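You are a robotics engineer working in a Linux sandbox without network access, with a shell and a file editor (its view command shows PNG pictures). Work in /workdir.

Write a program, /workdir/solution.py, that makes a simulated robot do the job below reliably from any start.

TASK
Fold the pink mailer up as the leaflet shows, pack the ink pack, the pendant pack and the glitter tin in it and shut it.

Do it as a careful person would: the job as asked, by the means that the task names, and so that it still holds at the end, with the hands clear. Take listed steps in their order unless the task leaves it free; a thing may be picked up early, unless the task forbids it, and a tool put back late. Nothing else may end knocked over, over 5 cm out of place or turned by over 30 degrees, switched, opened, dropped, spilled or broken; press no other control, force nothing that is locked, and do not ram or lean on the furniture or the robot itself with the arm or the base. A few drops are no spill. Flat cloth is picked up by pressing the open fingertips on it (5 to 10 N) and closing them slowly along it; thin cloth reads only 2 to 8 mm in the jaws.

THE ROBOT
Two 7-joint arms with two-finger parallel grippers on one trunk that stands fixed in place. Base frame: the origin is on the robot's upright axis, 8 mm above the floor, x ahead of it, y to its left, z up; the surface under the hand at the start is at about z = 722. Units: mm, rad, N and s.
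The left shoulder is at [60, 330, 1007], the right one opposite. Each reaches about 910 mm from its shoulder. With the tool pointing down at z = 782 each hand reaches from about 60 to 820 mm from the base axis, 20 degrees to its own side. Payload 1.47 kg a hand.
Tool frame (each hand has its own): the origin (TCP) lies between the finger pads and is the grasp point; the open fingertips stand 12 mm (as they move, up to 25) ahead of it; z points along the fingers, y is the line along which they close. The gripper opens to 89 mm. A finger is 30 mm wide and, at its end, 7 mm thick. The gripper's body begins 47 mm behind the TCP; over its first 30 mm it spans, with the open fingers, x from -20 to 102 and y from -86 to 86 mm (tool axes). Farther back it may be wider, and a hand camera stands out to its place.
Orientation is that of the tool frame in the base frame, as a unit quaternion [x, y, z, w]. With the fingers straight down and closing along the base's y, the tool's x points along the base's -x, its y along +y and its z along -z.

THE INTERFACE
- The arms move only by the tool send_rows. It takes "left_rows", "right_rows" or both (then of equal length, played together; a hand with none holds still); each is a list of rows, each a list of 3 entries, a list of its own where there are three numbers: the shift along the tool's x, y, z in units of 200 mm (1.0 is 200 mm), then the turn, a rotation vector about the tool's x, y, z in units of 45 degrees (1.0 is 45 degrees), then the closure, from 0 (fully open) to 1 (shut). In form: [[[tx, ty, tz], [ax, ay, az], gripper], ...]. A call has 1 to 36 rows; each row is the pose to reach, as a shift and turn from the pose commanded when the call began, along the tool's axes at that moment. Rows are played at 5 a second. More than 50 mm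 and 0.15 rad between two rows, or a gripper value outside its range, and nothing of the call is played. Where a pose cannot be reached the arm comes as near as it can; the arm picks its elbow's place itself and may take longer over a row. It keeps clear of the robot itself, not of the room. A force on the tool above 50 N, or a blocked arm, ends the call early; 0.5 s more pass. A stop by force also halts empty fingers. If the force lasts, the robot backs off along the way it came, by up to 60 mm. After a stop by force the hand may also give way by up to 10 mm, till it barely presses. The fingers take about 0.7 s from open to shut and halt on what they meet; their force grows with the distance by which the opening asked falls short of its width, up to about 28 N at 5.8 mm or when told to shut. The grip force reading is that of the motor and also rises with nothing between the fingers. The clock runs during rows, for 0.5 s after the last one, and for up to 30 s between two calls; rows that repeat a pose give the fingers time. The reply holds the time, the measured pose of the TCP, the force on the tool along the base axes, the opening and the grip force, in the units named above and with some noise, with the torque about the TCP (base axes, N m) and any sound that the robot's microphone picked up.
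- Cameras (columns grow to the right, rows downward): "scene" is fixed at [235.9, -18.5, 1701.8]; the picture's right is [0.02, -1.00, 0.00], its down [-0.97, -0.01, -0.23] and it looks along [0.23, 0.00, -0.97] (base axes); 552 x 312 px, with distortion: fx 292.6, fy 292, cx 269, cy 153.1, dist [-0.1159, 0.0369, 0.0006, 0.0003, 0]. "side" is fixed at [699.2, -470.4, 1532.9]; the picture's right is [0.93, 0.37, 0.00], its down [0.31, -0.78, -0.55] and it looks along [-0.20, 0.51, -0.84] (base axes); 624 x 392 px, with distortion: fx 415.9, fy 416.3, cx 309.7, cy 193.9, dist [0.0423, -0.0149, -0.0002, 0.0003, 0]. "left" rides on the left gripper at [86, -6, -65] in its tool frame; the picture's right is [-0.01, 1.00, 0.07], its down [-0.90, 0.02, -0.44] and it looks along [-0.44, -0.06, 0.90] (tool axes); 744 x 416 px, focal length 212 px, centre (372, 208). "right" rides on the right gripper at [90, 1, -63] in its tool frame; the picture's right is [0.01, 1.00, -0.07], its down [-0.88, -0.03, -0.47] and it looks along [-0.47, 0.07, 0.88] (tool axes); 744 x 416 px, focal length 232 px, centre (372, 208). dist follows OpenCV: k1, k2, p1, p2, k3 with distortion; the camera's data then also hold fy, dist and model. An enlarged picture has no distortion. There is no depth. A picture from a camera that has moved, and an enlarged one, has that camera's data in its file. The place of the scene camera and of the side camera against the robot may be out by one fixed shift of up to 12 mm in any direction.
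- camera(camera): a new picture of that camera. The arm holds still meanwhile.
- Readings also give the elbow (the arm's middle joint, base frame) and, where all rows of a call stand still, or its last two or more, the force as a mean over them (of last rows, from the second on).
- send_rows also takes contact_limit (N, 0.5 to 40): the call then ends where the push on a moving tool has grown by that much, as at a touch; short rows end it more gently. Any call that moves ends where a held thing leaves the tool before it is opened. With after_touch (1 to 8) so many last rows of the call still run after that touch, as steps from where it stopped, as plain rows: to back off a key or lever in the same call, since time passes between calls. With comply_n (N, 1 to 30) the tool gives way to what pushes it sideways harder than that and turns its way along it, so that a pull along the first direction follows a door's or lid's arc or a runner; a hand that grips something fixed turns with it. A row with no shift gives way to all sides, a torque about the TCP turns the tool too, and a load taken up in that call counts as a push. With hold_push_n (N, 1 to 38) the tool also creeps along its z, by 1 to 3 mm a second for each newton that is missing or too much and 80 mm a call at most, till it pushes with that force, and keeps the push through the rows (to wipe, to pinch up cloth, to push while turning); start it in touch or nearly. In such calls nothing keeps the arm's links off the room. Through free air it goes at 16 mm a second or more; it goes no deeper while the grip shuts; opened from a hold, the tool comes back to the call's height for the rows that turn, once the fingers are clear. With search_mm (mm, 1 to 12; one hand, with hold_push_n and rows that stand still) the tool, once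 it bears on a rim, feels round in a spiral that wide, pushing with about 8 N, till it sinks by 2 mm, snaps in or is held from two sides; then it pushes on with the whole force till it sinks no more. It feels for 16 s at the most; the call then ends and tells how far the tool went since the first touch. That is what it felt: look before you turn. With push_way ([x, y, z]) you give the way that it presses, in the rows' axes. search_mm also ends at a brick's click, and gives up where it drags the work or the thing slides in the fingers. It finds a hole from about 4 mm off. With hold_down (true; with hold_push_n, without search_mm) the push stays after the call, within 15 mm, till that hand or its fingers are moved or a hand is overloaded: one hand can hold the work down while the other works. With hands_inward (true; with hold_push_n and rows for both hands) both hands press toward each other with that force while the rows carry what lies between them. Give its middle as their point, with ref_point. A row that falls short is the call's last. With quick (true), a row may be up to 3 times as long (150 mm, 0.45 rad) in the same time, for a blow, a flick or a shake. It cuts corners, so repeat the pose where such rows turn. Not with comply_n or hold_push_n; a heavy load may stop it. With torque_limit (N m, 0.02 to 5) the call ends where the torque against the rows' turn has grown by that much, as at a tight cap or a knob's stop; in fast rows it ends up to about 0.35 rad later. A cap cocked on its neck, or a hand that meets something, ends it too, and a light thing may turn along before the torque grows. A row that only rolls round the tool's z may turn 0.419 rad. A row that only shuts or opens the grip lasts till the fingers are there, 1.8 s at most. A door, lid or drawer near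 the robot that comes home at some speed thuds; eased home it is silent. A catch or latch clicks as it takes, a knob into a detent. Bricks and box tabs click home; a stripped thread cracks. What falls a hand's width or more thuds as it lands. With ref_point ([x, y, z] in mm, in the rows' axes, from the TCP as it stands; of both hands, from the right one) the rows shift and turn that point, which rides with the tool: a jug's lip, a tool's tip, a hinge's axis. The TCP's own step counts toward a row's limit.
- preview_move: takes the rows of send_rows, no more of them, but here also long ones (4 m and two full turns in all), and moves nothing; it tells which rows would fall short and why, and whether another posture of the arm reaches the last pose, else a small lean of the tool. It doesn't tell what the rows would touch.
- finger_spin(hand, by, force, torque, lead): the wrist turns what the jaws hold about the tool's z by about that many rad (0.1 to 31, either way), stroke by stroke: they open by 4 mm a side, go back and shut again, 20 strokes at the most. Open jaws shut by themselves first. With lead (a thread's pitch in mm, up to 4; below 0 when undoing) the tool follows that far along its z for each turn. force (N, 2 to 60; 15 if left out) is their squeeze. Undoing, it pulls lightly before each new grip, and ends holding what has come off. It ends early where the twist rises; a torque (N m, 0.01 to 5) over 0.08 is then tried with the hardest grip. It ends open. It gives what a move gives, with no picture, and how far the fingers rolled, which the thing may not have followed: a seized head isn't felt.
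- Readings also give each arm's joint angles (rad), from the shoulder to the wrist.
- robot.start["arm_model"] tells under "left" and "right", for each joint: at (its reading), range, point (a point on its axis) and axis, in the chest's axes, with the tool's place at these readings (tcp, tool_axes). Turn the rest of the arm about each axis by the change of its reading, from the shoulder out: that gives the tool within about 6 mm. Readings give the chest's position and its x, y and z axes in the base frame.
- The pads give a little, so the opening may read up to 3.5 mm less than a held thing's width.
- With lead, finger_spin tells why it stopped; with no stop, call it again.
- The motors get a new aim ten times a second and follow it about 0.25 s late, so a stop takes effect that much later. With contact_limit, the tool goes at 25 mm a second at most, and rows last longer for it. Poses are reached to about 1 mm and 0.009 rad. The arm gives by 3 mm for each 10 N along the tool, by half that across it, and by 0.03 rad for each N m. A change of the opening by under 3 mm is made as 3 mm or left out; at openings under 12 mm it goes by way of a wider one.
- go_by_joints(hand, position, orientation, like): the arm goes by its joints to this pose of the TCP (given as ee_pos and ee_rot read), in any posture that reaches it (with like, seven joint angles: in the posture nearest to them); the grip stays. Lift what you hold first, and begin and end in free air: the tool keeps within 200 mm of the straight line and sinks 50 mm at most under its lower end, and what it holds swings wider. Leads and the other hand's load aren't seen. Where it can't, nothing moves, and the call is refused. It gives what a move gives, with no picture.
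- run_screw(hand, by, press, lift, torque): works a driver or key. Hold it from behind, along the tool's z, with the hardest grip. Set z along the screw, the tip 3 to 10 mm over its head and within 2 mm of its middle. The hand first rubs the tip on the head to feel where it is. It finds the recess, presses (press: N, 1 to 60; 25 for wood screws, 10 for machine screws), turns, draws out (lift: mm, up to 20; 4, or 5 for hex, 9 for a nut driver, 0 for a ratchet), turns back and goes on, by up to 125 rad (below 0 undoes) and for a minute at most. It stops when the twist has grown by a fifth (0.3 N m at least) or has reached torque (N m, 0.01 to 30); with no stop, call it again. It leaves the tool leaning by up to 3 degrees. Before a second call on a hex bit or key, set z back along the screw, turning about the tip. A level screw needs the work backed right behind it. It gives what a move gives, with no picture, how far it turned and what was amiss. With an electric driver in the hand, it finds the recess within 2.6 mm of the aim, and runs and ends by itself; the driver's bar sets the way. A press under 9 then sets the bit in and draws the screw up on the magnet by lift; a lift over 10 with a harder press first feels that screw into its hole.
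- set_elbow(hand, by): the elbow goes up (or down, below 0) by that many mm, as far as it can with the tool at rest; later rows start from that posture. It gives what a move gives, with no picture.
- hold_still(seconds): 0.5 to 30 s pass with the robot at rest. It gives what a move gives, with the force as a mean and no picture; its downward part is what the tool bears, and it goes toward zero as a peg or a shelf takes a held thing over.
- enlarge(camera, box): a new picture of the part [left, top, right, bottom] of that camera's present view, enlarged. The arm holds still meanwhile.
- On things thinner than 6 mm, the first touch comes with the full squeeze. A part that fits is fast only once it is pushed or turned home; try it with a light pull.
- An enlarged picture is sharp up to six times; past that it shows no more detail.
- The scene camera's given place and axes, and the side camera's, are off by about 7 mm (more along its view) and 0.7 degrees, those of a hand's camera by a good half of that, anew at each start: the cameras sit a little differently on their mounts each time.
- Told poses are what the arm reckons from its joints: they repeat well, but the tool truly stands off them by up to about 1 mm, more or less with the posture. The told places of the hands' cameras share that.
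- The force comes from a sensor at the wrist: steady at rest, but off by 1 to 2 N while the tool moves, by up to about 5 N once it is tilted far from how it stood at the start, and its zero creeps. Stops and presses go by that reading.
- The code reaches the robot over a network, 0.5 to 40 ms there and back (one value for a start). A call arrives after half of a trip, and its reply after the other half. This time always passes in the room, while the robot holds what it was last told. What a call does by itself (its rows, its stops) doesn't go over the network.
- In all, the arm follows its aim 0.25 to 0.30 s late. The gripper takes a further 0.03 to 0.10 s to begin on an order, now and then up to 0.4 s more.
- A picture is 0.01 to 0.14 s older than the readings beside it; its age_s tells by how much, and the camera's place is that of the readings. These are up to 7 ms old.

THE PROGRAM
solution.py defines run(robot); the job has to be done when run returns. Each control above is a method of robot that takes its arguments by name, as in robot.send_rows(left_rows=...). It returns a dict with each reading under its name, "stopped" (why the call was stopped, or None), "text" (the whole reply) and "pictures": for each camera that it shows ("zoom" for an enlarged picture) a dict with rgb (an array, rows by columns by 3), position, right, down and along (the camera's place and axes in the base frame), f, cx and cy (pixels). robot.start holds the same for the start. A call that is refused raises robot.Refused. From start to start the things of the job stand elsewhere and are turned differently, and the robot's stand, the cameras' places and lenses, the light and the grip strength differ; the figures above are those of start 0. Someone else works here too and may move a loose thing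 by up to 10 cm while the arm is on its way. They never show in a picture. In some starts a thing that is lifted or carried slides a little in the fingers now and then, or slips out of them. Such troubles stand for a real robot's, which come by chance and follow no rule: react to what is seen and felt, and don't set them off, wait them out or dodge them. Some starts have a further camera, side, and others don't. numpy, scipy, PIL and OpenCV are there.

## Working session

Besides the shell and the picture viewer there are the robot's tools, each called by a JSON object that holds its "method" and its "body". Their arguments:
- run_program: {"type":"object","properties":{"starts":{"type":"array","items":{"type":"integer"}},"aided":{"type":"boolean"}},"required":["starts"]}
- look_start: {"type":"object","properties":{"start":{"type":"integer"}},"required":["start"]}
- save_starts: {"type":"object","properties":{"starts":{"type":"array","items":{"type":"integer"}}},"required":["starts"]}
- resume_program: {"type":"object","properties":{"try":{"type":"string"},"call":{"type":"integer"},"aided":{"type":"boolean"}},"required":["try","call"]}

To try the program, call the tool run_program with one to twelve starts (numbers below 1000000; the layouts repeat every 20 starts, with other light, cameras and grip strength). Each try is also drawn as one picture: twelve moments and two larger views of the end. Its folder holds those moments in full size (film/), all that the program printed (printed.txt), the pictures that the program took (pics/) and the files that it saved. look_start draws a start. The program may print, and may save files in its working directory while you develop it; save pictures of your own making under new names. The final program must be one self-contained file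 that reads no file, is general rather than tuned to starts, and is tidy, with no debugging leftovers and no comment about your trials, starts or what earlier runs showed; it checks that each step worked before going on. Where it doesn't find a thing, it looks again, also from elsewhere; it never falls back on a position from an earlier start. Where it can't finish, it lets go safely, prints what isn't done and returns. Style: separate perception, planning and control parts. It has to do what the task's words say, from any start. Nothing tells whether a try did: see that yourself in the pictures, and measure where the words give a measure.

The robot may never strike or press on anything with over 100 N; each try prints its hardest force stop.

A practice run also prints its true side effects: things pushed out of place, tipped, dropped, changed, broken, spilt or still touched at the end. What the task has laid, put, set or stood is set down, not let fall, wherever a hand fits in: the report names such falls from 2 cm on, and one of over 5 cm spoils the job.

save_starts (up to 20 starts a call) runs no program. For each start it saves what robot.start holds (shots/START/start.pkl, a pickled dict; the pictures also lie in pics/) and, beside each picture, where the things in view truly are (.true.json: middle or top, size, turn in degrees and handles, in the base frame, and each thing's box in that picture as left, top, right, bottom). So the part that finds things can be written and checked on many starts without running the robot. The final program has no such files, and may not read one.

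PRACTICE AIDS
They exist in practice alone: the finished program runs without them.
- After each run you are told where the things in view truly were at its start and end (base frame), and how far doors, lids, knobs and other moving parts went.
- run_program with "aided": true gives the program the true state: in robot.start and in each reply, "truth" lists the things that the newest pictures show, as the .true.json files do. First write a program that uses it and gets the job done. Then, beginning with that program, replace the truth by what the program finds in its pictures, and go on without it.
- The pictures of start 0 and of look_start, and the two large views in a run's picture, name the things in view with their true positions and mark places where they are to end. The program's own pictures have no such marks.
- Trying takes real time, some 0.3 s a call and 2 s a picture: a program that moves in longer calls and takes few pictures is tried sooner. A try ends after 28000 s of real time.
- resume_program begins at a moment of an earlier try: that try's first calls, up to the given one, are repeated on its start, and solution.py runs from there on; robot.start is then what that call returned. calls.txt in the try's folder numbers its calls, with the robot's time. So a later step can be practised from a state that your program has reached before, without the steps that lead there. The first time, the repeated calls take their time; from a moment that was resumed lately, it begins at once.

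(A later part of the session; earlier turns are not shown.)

```bash
cd /workdir && cat src/20_perception.py
```

```text
# ======================================================================== perception

class Camera:
    """What has been learnt about one camera: the error of its told place, and its colours."""

    def __init__(self, name):
        self.name = name
        self.error = np.zeros(6)
        self.spread = vec(4, 4, 10, 0.5, 0.5, 0.5) * (1 if name in HANDS else 2.5)
        self.grey = self.unmix = None


def chroma(rgb):
    """Red and blue against green, whatever the brightness."""
    level = np.log(rgb + 8)
    return level[..., ::2] - level[..., 1:2]


class View:
    """One undistorted picture."""

    def __init__(self, camera, picture, robot_parts=()):
        self.camera = camera
        self.rgb = np.asarray(picture["rgb"], np.float32)
        self.position = vec(*picture["position"])
        self.axes = np.c_[picture["right"], picture["down"], picture["along"]]
        self.f, self.centre = picture["f"], vec(picture["cx"], picture["cy"]) - 0.5
        self.robot_parts, self.clear = robot_parts, None
        self.blot_out_robot()

    def place(self, error=None):
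        error = self.camera.error if error is None else error
        return (self.position + self.axes @ error[:3],
                self.axes @ Rotation.from_rotvec(error[3:], degrees=True).as_matrix())

    def project(self, points, error=None):
        """The points' pixels and depths."""
        eye, axes = self.place(error)
        seen = (points - eye) @ axes
        return self.centre + self.f * seen[..., :2] / np.maximum(seen[..., 2:], 5), seen[..., 2]

    def rays(self, pixels):
        return raised((pixels - self.centre) / self.f, 1) @ self.place()[1].T

    def blot_out_robot(self):
        self.clear = self.rgb.copy()
        for part in self.robot_parts:
            pixels, depth = self.project(part)
            if depth.max() > 25:
                cv2.fillConvexPoly(self.clear, cv2.convexHull(np.int32(np.round(pixels.clip(-9000, 9000)))), (np.nan,) * 3)

    def colours(self, pixels):
        """The colours at these pixels; not a number off the picture and on the robot."""
        return cv2.remap(self.clear, np.float32(pixels), None, cv2.INTER_LINEAR, borderValue=(np.nan,) * 3)

    def shares(self, rgb):
        """How much of the card's colour and of the table's there is in each colour."""
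        shares = (chroma(rgb) - self.camera.grey) @ self.camera.unmix
        return shares[..., 0], shares[..., 1]


class Plan:
    """A grid on a level plane, to look at pictures from straight above."""

    def __init__(self, middle, reach, cell):
        self.cell, self.corner = cell, middle - vec(reach, reach, 0)
        count = int(2 * reach / cell) + 1
        columns, rows = np.meshgrid(np.arange(count), np.arange(count))
        self.points = self.corner + cell * np.dstack([columns, rows, 0 * rows])

    def colours(self, view):
        return view.colours(view.project(self.points)[0])

    def shadow(self, view, outlines):
        """A mask of the cells that these outlines hide from the view's camera."""
        eye, mask = view.place()[0], np.zeros(self.points.shape[:2], np.uint8)
        for outline in outlines:
            drop = np.maximum(eye[2] - outline[:, 2:], 10)
            cells = (eye + (outline - eye) * (eye[2] - self.corner[2]) / drop - self.corner)[:, :2] / self.cell
            cv2.fillConvexPoly(mask, np.int32(np.round(cells * 8)), 1, shift=3)
        return mask


def grown(mask, cells):
    return cv2.dilate(np.uint8(mask), cv2.getStructuringElement(cv2.MORPH_ELLIPSE, (2 * cells + 1,) * 2)) > 0


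def sweep_for_mailer(view, mailer, reach, yaws):
    """The place within reach at which the mailer's outline best matches what is pink in the view."""
    cell, half = 5, 400
    plan = Plan(mailer.origin, reach + half, cell)
    pink = chroma(plan.colours(view)).sum(-1)
    pink = np.float32(np.nan_to_num(pink - np.nanmedian(pink)).clip(-0.3, 0.5))
    stencil, found = Plan(mailer.origin, half, cell), []
    for yaw in yaws:
        inside = stencil.shadow(view, Mailer(mailer.origin, yaw, mailer.bends).outlines()) > 0
        around = grown(inside, 4) & ~inside
        match = cv2.matchTemplate(pink, np.float32(inside / inside.sum() - around / around.sum()), cv2.TM_CCORR)
        _, score, _, best = cv2.minMaxLoc(match)
        found.append((score, Mailer(mailer.origin + vec(*best, 0) * cell - vec(reach, reach, 0), yaw, mailer.bends)))
    return max(found, key=lambda entry: entry[0])


def learn_colours(view, mailer):
    """Takes the colours of card, table and grey things from a view of the mailer."""
    plan = Plan(mailer.world((100, 0, 0)), 330, 4)
    tints, inside = chroma(plan.colours(view)), plan.shadow(view, mailer.outlines()) > 0
    card = np.nanmedian(tints[~grown(~inside, 4)], axis=0)
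    table = np.nanmedian(tints[grown(inside, 12) & ~grown(inside, 4)], axis=0)
    tints = chroma(view.rgb[::3, ::3]).reshape(-1, 2)
    rest = tints[(np.linalg.norm(tints - card, axis=1) > 0.15) & (np.linalg.norm(tints - table, axis=1) > 0.15)]
    if len(rest) < 100:
        raise Trouble(f"the {view.camera.name} camera doesn't show the mailer")
    view.camera.grey = np.median(rest, axis=0)
    view.camera.unmix = np.linalg.pinv(np.array([card, table]) - view.camera.grey, 0.08)


Borders = namedtuple("Borders", "panel point pixel normal scale")


def borders(view, mailer, names=PANELS):
    """The points at which the view should show the card's pink end, with the way out of the pink."""
    frames, order = mailer.frames(), list(PANELS)
    panel = np.concatenate([np.full(len(PANELS[name].marks), order.index(name)) for name in names])
    point = np.vstack([PANELS[name].marks[:, 0] for name in names])
    marks = np.vstack([PANELS[name].marks @ frames[name][0].T + np.outer(U, frames[name][1]) for name in names])
    pixel, depth = view.project(marks[:, 0])
    along = view.project(marks[:, 0] + marks[:, 1])[0] - pixel
    outward = view.project(marks[:, 0] + marks[:, 2])[0] - pixel
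    normal = along[:, ::-1] * (1, -1) / (np.linalg.norm(along, axis=1)[:, None] + 1e-9)
    normal *= np.sign((normal * outward).sum(1))[:, None]
    keep = np.flatnonzero((depth > 30) & (pixel > 2).all(1) & (pixel < vec(*view.rgb.shape[1::-1]) - 3).all(1))
    offsets = (-2.5, -0.05, 0.5, 2, 1 + 4 * view.f / depth[keep, None])
    aside = np.vstack([pixel[keep] + normal[keep] * offset for offset in offsets])
    kind, reach = (np.reshape(values, (5, -1)) for values in mailer.cast(view.place()[0], view.rays(aside)))
    ends = (kind[2:4] == CUT).all(0) | (kind[2:] != FACE).all(0)
    keep = keep[(kind[:2] == FACE).all(0) & ends & (abs(reach[1] - depth[keep]) < 2.5)]
    return Borders(panel[keep], point[keep], pixel[keep], normal[keep], view.f / depth[keep])


def border_misses(view, expected, reach):
    """How many pixels out from each expected border the pink does end.

    It is infinite where no end lies within reach (mm), and not a number where the view is blocked.
    """
    if not len(expected.pixel):
        return np.zeros(0)
    limit = np.clip(reach * expected.scale, 2.5, 40)
    offsets = np.arange(-int(limit.max()) - 4, int(limit.max()) + 5)
    lines = expected.pixel[:, None] + offsets[:, None] * expected.normal[:, None]
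    along = (expected.normal[:, ::-1] * (1, -1) * np.clip(expected.scale, 0.6, 3)[:, None])[:, None]
    strips = view.colours(np.hstack([lines + along * shift for shift in (-3, -1.5, 0, 1.5, 3)]))
    card, table = view.shares(strips.reshape(len(lines), 5, -1, 3).mean(1))
    middle = len(offsets) // 2
    in_view = (card + table)[:, middle - 4:middle + 5].max(1) > 0.45
    card = card.clip(0, 1.3)
    fall = (card[:, :-4] + card[:, 1:-3] - card[:, 3:-1] - card[:, 4:]) / 2
    sharp = card[:, 1:-3] - card[:, 3:-1] + fall / 2
    before, here, after = sharp[:, :-2], sharp[:, 1:-1], sharp[:, 2:]
    places = offsets[3:-3] + (after - before) / (2 * np.maximum(2 * here - before - after, 1e-6))
    peaks = (here >= before) & (here > after) & (fall[:, 1:-1] > 0.4) & (abs(places) < limit[:, None])
    places = np.where(peaks, places, np.inf)
    misses = places[np.arange(len(places)), abs(places).argmin(1)]
    return np.where(in_view, misses, np.nan)


def agreement(views, mailer, names=PANELS, slack=2.0):
    """How many of the expected borders the views bear out, and how many they don't."""
    found = missing = 0.0
    for view in views:
        expected = borders(view, mailer, names)
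        misses = border_misses(view, expected, 2 * slack) / np.maximum(slack * expected.scale, 1.2)
        fits = np.exp(-misses[~np.isnan(misses)] ** 2 / 2)
        found, missing = found + fits.sum(), missing + (1 - fits).sum()
    return found, missing


def carried_by(crease):
    """The panels that a crease moves."""
    names = [crease]
    for name, panel in PANELS.items():
        if panel.parent in names:
            names.append(name)
    return names


def scan_crease(views, mailer, crease, angles):
    """The mailer with that crease at the angle which the views bear out best."""
    def merit(angle):
        found, missing = agreement(views, mailer.bent({crease: angle}), carried_by(crease), 3.0)
        return found - 0.4 * missing - 0.02 * abs(angle - mailer.bends[crease])
    return mailer.bent({crease: max(angles, key=merit)})


def fit_mailer(views, prior, reaches, names=PANELS, creases=(), cameras=(), height_spread=0.05):
    """Adjusts the mailer's place, these creases and these cameras' errors to the named panels' borders."""
    spread = np.concatenate([(15, 15, height_spread, 5), np.full(len(creases), 3.0)]
                            + [camera.spread for camera in cameras])
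    values = np.concatenate([np.zeros(4 + len(creases))] + [camera.error for camera in cameras])

    def unpack(values):
        bends = {name: prior.bends[name] + change for name, change in zip(creases, values[4:])}
        return (Mailer(prior.origin + values[:3], prior.yaw + values[3], prior.bends | bends),
                dict(zip(cameras, values[4 + len(creases):].reshape(-1, 6))))

    def residuals(values):
        mailer, errors = unpack(values)
        axes, shifts = map(np.array, zip(*mailer.frames().values()))
        parts = []
        for view, seen in matches:
            points = np.einsum("nij,nj->ni", axes[seen.panel], seen.point) + shifts[seen.panel]
            miss = ((view.project(points, errors.get(view.camera))[0] - seen.pixel) * seen.normal).sum(1)
            parts.append(miss / np.hypot(0.5, 0.6 * seen.scale))
        return np.concatenate(parts)

    for reach in reaches:
        matches = []
        for view in views:
            expected = borders(view, unpack(values)[0], names)
            misses = border_misses(view, expected, reach)
            seen = Borders(*(field[np.isfinite(misses)] for field in expected))
            matches.append((view, seen._replace(pixel=seen.pixel + seen.normal * misses[np.isfinite(misses), None])))
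        start, nudges = residuals(values), 0.01 * np.eye(len(values))
        slopes = np.array([residuals(values + nudge) - start for nudge in nudges]).T / 0.01
        change = np.zeros(len(values))
        for width in (reach / 2, reach / 3, reach / 4, reach / 4, reach / 4):
            weighted = slopes.T * 0.25 / (1 + ((start + slopes @ change) / max(width, 1)) ** 2)
            change = np.linalg.solve(weighted @ slopes + np.diag(spread ** -2.0), -weighted @ start - values / spread ** 2)
        values = values + change
        for camera, error in unpack(values)[1].items():
            camera.error = error
    return unpack(values)[0]


def calibrate(views, mailer, height_spread):
    """Finds the flat blank and, with it as their target, the errors of the cameras."""
    cameras = list(dict.fromkeys(view.camera for view in views))
    for reaches in ((30, 20, 12, 7), (4, 2.5, 2.5)):
        mailer = fit_mailer(views, mailer, reaches, cameras=cameras, height_spread=height_spread)
        for view in views:
            view.blot_out_robot()
    return mailer


def track(views, before, expected):
    """Follows the mailer through a step that should have left some creases at the expected angles."""
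    changed = {name for crease in expected for name in carried_by(crease)}
    mailer = fit_mailer(views, before.bent(expected), (18, 10, 5), [name for name in PANELS if name not in changed])
    for crease in (name for name in PANELS if name in expected):
        low, high = sorted((before.bends[crease], expected[crease]))
        mailer = scan_crease(views, mailer, crease, steps(max(low - 15, min(low, 0)), high + 20, 3))
    loose = {name for crease in PANELS if mailer.bends[crease] > 8 for name in carried_by(crease)}
    return fit_mailer(views, mailer, (8, 5, 3, 2.5), creases=[name for name in PANELS if name in loose])


def confidence(views, mailer):
    found, missing = agreement(views, mailer)
    return found / (found + missing + 10)


Sighting = namedtuple("Sighting", "score foot yaw")


def spot_thing(view, thing, middle, reach, cell):
    """The best match for a thing that lies within reach of middle, on that level."""
    length, width, corner, depth = thing.face
    top, bottom = (Plan(middle + W * height, reach + 60, cell) for height in (THING_HEIGHT, THING_HEIGHT - depth))
    card, table = view.shares(np.array([top.colours(view), bottom.colours(view)]))
    ground = np.minimum(card + table, 2 + 2.5 * table).max(0)
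    solid = np.float32(np.nan_to_num((0.8 - ground) / 0.5, nan=0.5).clip(0, 1))
    tint = np.nan_to_num(chroma(top.colours(view)) - view.camera.grey)
    strength = tint @ thing.tint / np.dot(thing.tint, thing.tint)
    tinted = np.float32((strength > 0.4) & (tint @ thing.tint > 0.85 * np.linalg.norm(tint, axis=-1) * np.hypot(*thing.tint)))
    grid, blur, found = Plan(np.zeros(3), 60, cell).points, 1.5 + cell, []
    for yaw in np.arange(0, thing.period if corner < 10 else 1, 3 * cell):
        beyond = abs(grid @ turn(W, yaw))[..., :2] - (length / 2 - corner, width / 2 - corner)
        outside = np.linalg.norm(beyond.clip(0), axis=-1) + beyond.max(-1).clip(None, 0) - corner
        band = abs(outside) * np.exp(-(outside / blur) ** 2 / 2)
        parts = (band * (outside < 0), band * (outside > 0), outside < 5)
        within, around, printed = (cv2.matchTemplate(image, np.float32(part / part.sum()), cv2.TM_CCORR)
                                   for image, part in zip((solid, solid, tinted), parts))
        _, score, _, best = cv2.minMaxLoc((within - around) * (printed / 0.12).clip(0, 1))
        found.append(Sighting(score, middle + vec(*best, 0) * cell - vec(reach, reach, 0), yaw))
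    return max(found, key=lambda sighting: sighting.score)
```

```bash
cd /workdir && cat src/30_planning.py src/40_control.py
```

```text
# ======================================================================== planning
# Poses are planned for the left hand in the mailer's frame; the right hand plays them mirrored.
# The tip is where the fingertips would be if the jaws were shut. A gap of None keeps the jaws.

Pose = namedtuple("Pose", "tip axes gap")
BLANK = Mailer((0, 0, 0), 0)
SIDE_WALL = 9.6              # thickness of a finished side wall
SIDE_FACE = FLOOR_V + CARD / 2


def lean(roll, out=0, forward=0):
    """Fingers down with the camera at the back (roll 0), outward (90) or in front (-180), then leant."""
    return turn(V, -forward) @ turn(U, -out) @ turn(W, roll) @ np.diag((1.0, -1, -1))


def at(u, v, w, axes, gap=None):
    return Pose(vec(u, v, w), axes, gap)


def moved(pose, u=0, v=0, w=0, back=0, gap=None):
    return Pose(pose.tip + (u, v, w) - pose.axes[:, 2] * back, pose.axes, pose.gap if gap is None else gap)


def swung(pose, pivot, axis, angle):
    swing = turn(axis, angle)
    return Pose(pivot + swing @ (pose.tip - pivot), swing @ pose.axes, pose.gap)


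def by_finger(point, axes, gap, way):
    """Puts the end of the finger that lies toward way at the point."""
    across = axes[:, 1] * np.sign(axes[:, 1] @ way)
    return Pose(point - across * gap / 2 + axes[:, 2] * setback(gap), axes, gap)


def standing(u, v, axes, gap=0):
    """Stands the lowest corners of the fingertips on flat card."""
    corners = np.array([(x, y * (gap / 2 + 6), -setback(gap)) for x in (-15, 15) for y in (-1, 1)]) @ axes.T
    return Pose(vec(u, v, CARD) - corners[corners[:, 2] < corners[:, 2].min() + 1].mean(0), axes, gap)


def spot(panel, u, v, bends):
    """Where a point of the blank lies with these bends, and the way its outer face looks."""
    axes, shift = BLANK.bent(bends).frames()[panel]
    return shift + axes @ (u, v, CARD / 2), -axes[:, 2]


def pushing(point, normal, axes):
    """Lays the shut fingertips against a panel's outer face."""
    x, y, z = normal @ axes
    thickness = max(abs(x) * FINGER + abs(y) * 6, abs(x) * 8 + abs(y) * 13 + z * 10)
    return Pose(point + normal * (thickness + CARD / 2), axes, 0)


def ramp(value, *pairs):
    """Interpolates between (value, result) pairs."""
    return np.interp(value, *zip(*pairs))


def resting(roll, gap=None):
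    """Clear of the mailer and with a good view of it."""
    return at(-20, 250, 190, lean(roll, ramp(roll, (0, 0), (90, 22)), ramp(roll, (-90, 0), (0, 20), (90, 0))), gap)


def rolling(first, last):
    return [resting(roll) for roll in steps(first, last, 90)]


def edge_pose(finger, inward, height, tilt, yaw):
    """Open jaws with the narrow side of one finger (-1 the far one, 1 the near one) at the front edge."""
    axes = turn(W, yaw) @ lean(-180, tilt)
    corner = axes @ lean(-180).T @ (FINGER, finger * 47.5, setback(OPEN))
    return Pose(vec(inward - 139, 20 + finger * 47.5, height) - corner, axes, OPEN)


def edge_lift(edge, push):
    """The far finger drags the edge up till the near one can slip under it; then both raise it."""
    def inward(height, share=1.0):
        return edge + push * share + WALL - np.sqrt(WALL ** 2 - height ** 2)

    drag = [edge_pose(-1, inward(height), height, height * 0.7 - 2, 4) for height in steps(0, 12, 1)]
    slip = [edge_pose(-1, inward(12), 12, 6.4, 0), edge_pose(1, inward(12), 1.4, 6.4, -3),
            edge_pose(1, inward(14), 3, 0, -3), edge_pose(1, inward(14), 3, 0, 0)]
    rise = [edge_pose(1, inward(WALL * sin(angle), 0.5), WALL * sin(angle) - 11, 0, 0) for angle in steps(20, 60, 4)]
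    return drag, slip, rise


def front_wall_push(angle):
    reach = ramp(angle, (20, 62), (70, 52))
    point, normal = spot("front", -FLOOR_U - reach, 25, {"front": angle})
    return Pose(point + normal * CARD / 2 - (15, 0, 4), lean(-180, 10, 15), 0)


FRONT_GRIP = at(-FLOOR_U, 45, 38, lean(90, 20), 0)


def around_front_wall(angle):
    """Open jaws above the front wall, and down on both sides of it."""
    low = moved(FRONT_GRIP, u=-52 * cos(angle), gap=44)
    return [moved(low, v=25, w=70), low]


def floor_swing(angle):
    """The gripped front wall carries the floor up round the back crease."""
    tilt = turn(V, angle / 5)
    crease = vec(FLOOR_U - 2 * FLOOR_U * cos(angle), FRONT_GRIP.tip[1], CARD / 2 + 2 * FLOOR_U * sin(angle))
    return Pose(crease + tilt @ W * (FRONT_GRIP.tip[2] - CARD / 2), tilt @ FRONT_GRIP.axes, 0)


def lid_sweep(angle):
    """Behind the wing: first the side of the fingers pushes its far edge, then their tip its face."""
    axes = lean(90, 35)
    if angle < 90:
        return Pose(spot("lid", FLOOR_U + 198, 107, {"back": angle})[0] + (13, 0, -32), axes, 0)
    return pushing(*spot("lid", FLOOR_U + 158, 108, {"back": angle}), axes)


def back_ear_sweep(angle, wall):
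    bends = {"back": ramp(angle, (40, 85), (100, wall)), "left back ear": angle}
    axes = lean(90, ramp(angle, (70, 37), (125, 12)), ramp(angle, (10, 0), (60, 15), (100, 15), (130, 12)))
    return pushing(*spot("left back ear", FLOOR_U + ramp(angle, (0, 24), (90, 20), (150, 14)), EAR_V + 42, bends), axes)


def front_ear_sweep(angle):
    return pushing(*spot("left front ear", -FLOOR_U - 35, EAR_V + 40, {"front": 90, "left front ear": angle}), lean(90, 10))


def tilted(grip):
    """From a grip on the mailer: lifts its far side off the table."""
    return moved(swung(grip, V * FLOOR_V, U, -7), w=12)


def side_raise(angle):
    """Shut fingers under the far end of the side flap."""
    axes, reach = lean(0, 42, 18), 128
    point, normal = spot("left inner", -25, FLOOR_V + reach, {"left outer": angle})
    point += normal * (CARD / 2 + max(0, (141 - reach) * sin(48 - angle) / cos(48 - angle)))
    point += axes[:, 2] * 10 + axes[:, 1] * 13 * np.sign(axes[:, 1] @ normal)
    return moved(Pose(point, axes, 0), back=max(0, (point[2] - 11) / axes[2, 2]))


def inner_finger_at(v, w, gap, out=0):
    axes = lean(0, out, 18)
    return by_finger(vec(-22, v, w + 15 * abs(axes[2, 0])), axes, gap, -V)


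def side_roll(angle):
    """One finger rolls the inner wall over by this angle while the other backs the outer wall."""
    ledge = min(95, max(angle / 2, angle - 14))
    reach, out = ramp(angle, (90, 50), (150, 56)), ramp(angle, (40, 42), (90, 25), (130, 0))
    off = CARD / 2 + max(0, 6 * cos(angle + out))
    v = FLOOR_V - LEDGE * sin(ledge) - reach * sin(angle) + off * cos(angle)
    w = RIM + LEDGE * cos(ledge) + reach * cos(angle) + off * sin(angle)
    if angle < 70:
        return inner_finger_at(v, w, ramp(angle, (0, 0), (50, 65), (70, 72)), out)
    return inner_finger_at(v, w, (SIDE_FACE + ramp(angle, (85, 8), (110, 1), (180, 0)) - v) / cos(out), out)


def side_pinch(width, gap):
    return moved(inner_finger_at(SIDE_FACE - width, 19, width), gap=gap)


SIDE_GRIP = at(-3, SIDE_FACE - SIDE_WALL / 2, 26, lean(0, 0, 27), 0)


def on_ears(height, gap, u=0):
    """Open fingertips on the top edges of one side's ears: pressing them stands both walls up."""
    return at(u, 112, height - setback(gap), lean(90), gap)


def flap_fork(angle, gap, lid=90):
    """Jaws from the side round the tuck flap; lid is the lid's slope."""
    crease = vec(FLOOR_U + 2.4 - LID * cos(lid), 0, RIM + LID * sin(lid))
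    return swung(Pose(crease + (0, 68, 30), lean(90, 75), gap), crease, V, lid - 90 - angle)


def wing_sweep(angle):
    point, normal = spot("left wing", FLOOR_U + WALL + 62, WING_V + 42, {"back": 90, "left wing": angle})
    point += U * ramp(angle, (0, 3.6), (20, -6.4), (90, 3.6))
    return pushing(point, normal, lean(90, 58, ramp(angle, (0, -20), (50, 0))))


def wing_pinch(v, width, slope=91, along=86):
    """Jaws from the side round the lid and its folded wing."""
    upright = at(74.3 + ramp(width, (25, 0), (45, 3)) - width / 2, v, RIM + along, lean(90, 68), width)
    return swung(upright, vec(FLOOR_U + 0.4, 0, RIM), V, slope - 91)


def over_lid(point, gap, forward, way):
    return by_finger(point + turn(V, -forward) @ W * 15 * sin(10), lean(90, 10, forward), gap, way)


def flap_tuck(slope, bend, gap):
    """The front finger bends the tuck flap in while the back finger lies on the lid."""
    point, normal = spot("flap", FLOOR_U + WALL + LID + 36, -10, {"back": 90, "lid": 90 - slope, "flap": bend})
    return over_lid(point + normal * CARD / 2 + U * 1.8, gap, 26 - slope, -U)


def lid_press(slope, along, gap):
    """The back finger on the lid."""
    point, normal = spot("lid", FLOOR_U + WALL + along, -10, {"back": 90, "lid": 90 - slope})
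    return over_lid(point + normal * CARD / 2 + U * 1.8, gap, slope / 5, U)


# Where each thing is set down (u, and v toward the left), and where its front is then pushed to.
BERTHS = {"ink pack": (-18, -37, None), "pendant pack": (-18, 32, 9), "glitter tin": (-24, 33, None)}
CARRY_LEAN = 16              # keeps the camera off the lid
TURNING_PLACE = (110, 295)   # a hand may roll here without meeting a wing


def holding(u, v, floor, roll, gap=None):
    """Jaws round a thing whose foot is at that height."""
    return at(u, v, floor + 3 + FINGER * sin(CARRY_LEAN) - 2, turn(W, roll) @ lean(0, 0, CARRY_LEAN), gap)


def choose_roll(thing, place, yaw, rolls, mailer, neighbours):
    """The roll within the wrist's range at which a thing is best picked up."""
    gap = thing.width + 24
    hand = np.vstack([block_points(block, 12) for block in hand_blocks(gap)])
    toward_free = np.degrees(np.arctan2(*(vec(170, 0) - place)[::-1]))

    def cost(roll):
        pose = holding(*place, 0, np.clip(roll, *rolls))
        points = hand @ pose.axes.T + pose.tip
        way = vec(*(TURNING_PLACE - place), 0)
        room = min(mailer.distance(points + W * 35 * (share > 0) + way * share).min() for share in (0, 0.3, 0.6))
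        low = points[points[:, 2] < THING_HEIGHT + 3, :2]
        for middle, radius in neighbours:
            room = min(room, np.linalg.norm(low - middle, axis=1).min() - radius + 8)
        return (40 * max(0, 15 - room) + 30 * abs(roll - np.clip(roll, *rolls))
                + max(60, abs(wrap(roll - toward_free))) + 0.1 * abs(roll))

    return float(np.clip(min(np.arange(yaw % thing.period - 360, 360, thing.period), key=cost), *rolls))
# ======================================================================== control

class Hand:
    """One arm, commanded in the mailer's frame with v toward its own side."""

    def __init__(self, rig, name):
        self.rig, self.name, self.mirror = rig, name, np.diag((1.0, SIDE[name], 1))
        self.aim = self.measured()

    def reading(self, name):
        return self.rig.readings[f"{self.name}_{name}"]

    def measured(self):
        axes = Rotation.from_quat(self.reading("ee_rot")).as_matrix()
        return Pose(self.reading("ee_pos") + axes[:, 2] * TIP, axes, float(np.clip(self.reading("finger_gap"), 0, OPEN)))

    def to_base(self, pose):
        frame = self.rig.frame
        return Pose(frame.world(self.mirror @ pose.tip), frame.axes @ self.mirror @ pose.axes @ self.mirror, pose.gap)

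    def to_own(self, pose):
        frame = self.rig.frame
        return Pose(self.mirror @ frame.local(pose.tip), self.mirror @ frame.axes.T @ pose.axes @ self.mirror, pose.gap)

    @property
    def pose(self):
        return self.to_own(self.aim)

    @property
    def reached(self):
        return self.to_own(self.measured())

    @property
    def force(self):
        return self.mirror @ self.rig.frame.axes.T @ self.reading("wrist_force")

    @property
    def other(self):
        return self.rig.hands[OTHER[self.name]]

    def trust_reading(self, share=1.0):
        """Takes the measured pose as the commanded one, as the robot does after a stop."""
        self.aim = between(self.aim, self.measured()._replace(gap=self.aim.gap), share)

    def go(self, *poses, **options):
        return self.rig.move({self: poses}, **options)

    def touch(self, pose, force):
        """Feels its way to the pose; tells whether it met something."""
        return self.go(pose, step=2, contact_limit=force)

    def press(self, force, poses=None):
        """Pushes straight down, and goes on doing so while the other hand works."""
        down = -self.aim.axes[2]
        self.go(*(poses or [self.pose] * 3), hold_push_n=force, hold_down=True, push_way=down.tolist())

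    def pin(self, pose, force, brace=0):
        """Presses the card on the table without dragging it sideways."""
        self.go(moved(pose, w=20), moved(pose, w=1))
        self.press(force)
        ease = (self.force - U * brace) / 2
        self.press(force, [moved(self.pose, *ease[:2] * share) for share in (0.5, 1, 1)])

    def rise(self, height):
        self.trust_reading()
        top = moved(self.pose, w=height)
        self.go(moved(self.pose, w=22), step=8)
        self.trust_reading()
        self.go(top)


def between(first, last, share):
    twist = Rotation.from_matrix(first.axes.T @ last.axes).as_rotvec()
    return Pose(first.tip + (last.tip - first.tip) * share, first.axes @ Rotation.from_rotvec(twist * share).as_matrix(),
                first.gap + (last.gap - first.gap) * share)


def change(first, last):
    """The TCP's shift and turn from one pose to another, in the first one's axes."""
    shift = last.tip - first.tip - (last.axes[:, 2] - first.axes[:, 2]) * TIP
    return first.axes.T @ shift, Rotation.from_matrix(first.axes.T @ last.axes).as_rotvec(degrees=True)


def as_row(origin, pose):
    shift, twist = change(origin, pose)
    return [(shift / 200).tolist(), (twist / 45).tolist(), float(np.clip(1 - pose.gap / OPEN, 0, 1))]


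class Rig:
    """Both arms."""
    ROWS = 36

    def __init__(self, robot):
        self.robot, self.readings, self.frame = robot, robot.start, BLANK
        self.hands = {name: Hand(self, name) for name in HANDS}
        self.clicks = 0

    def bodies(self):
        """The hands as convex bodies in the base frame."""
        poses = [hand.measured() for hand in self.hands.values()]
        return [block_points(block) @ pose.axes.T + pose.tip for pose in poses for block in hand_blocks(pose.gap)]

    def move(self, paths, step=40, swing=8, **options):
        """Leads hands through equally many poses each; tells whether a touch ended that early."""
        hands, rows = list(paths), []
        firsts = [hand.aim for hand in hands]
        for poses in zip(*paths.values()):
            lasts = [hand.to_base(pose._replace(gap=first.gap) if pose.gap is None else pose)
                     for hand, pose, first in zip(hands, poses, firsts)]
            count = max(int(np.max(np.linalg.norm(change(*ends), axis=1) / (step, swing))) + 1 for ends in zip(firsts, lasts))
            rows += [[between(*ends, (i + 1) / count) for ends in zip(firsts, lasts)] for i in range(count)]
            firsts = lasts
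        while rows:
            played = self.play(hands, rows[:self.ROWS], options)
            if played is None:
                return True
            rows = rows[played:]
        return False

    def play(self, hands, rows, options):
        """Sends one call; tells how many of its rows are done, or None after a wanted touch."""
        gaps, repeated = [hand.aim.gap for hand in hands], bool(self.readings["stopped"])
        reply = self.readings = self.robot.send_rows(**options, **{
            f"{hand.name}_rows": [as_row(hand.aim, pose) for pose in poses] for hand, poses in zip(hands, zip(*rows))})
        self.clicks += reply["text"].count("click")
        stop = reply["stopped"] or ""
        row = re.search(r"row (\d+)", stop)
        played = min(int(row[1]), len(rows)) if row else len(rows)
        for hand, poses, gap in zip(hands, zip(*rows[:played]), gaps):
            hand.aim = poses[-1]
            if "hold_push_n" in options or max(pose.gap for pose in poses) > gap + 1:
                hand.trust_reading()
            elif np.linalg.norm(hand.force) < 3:
                hand.trust_reading(0.5)
        short = re.search(r".*out of reach.*", reply["text"])
        if stop or short:
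            for hand in self.hands.values():
                hand.trust_reading()
        if short:
            raise Trouble(short[0])
        if "held thing left" in stop:
            return played if repeated else played - 1
        if stop and "contact_limit" in options:
            return None
        if stop:
            raise Trouble(stop)
        return played
```

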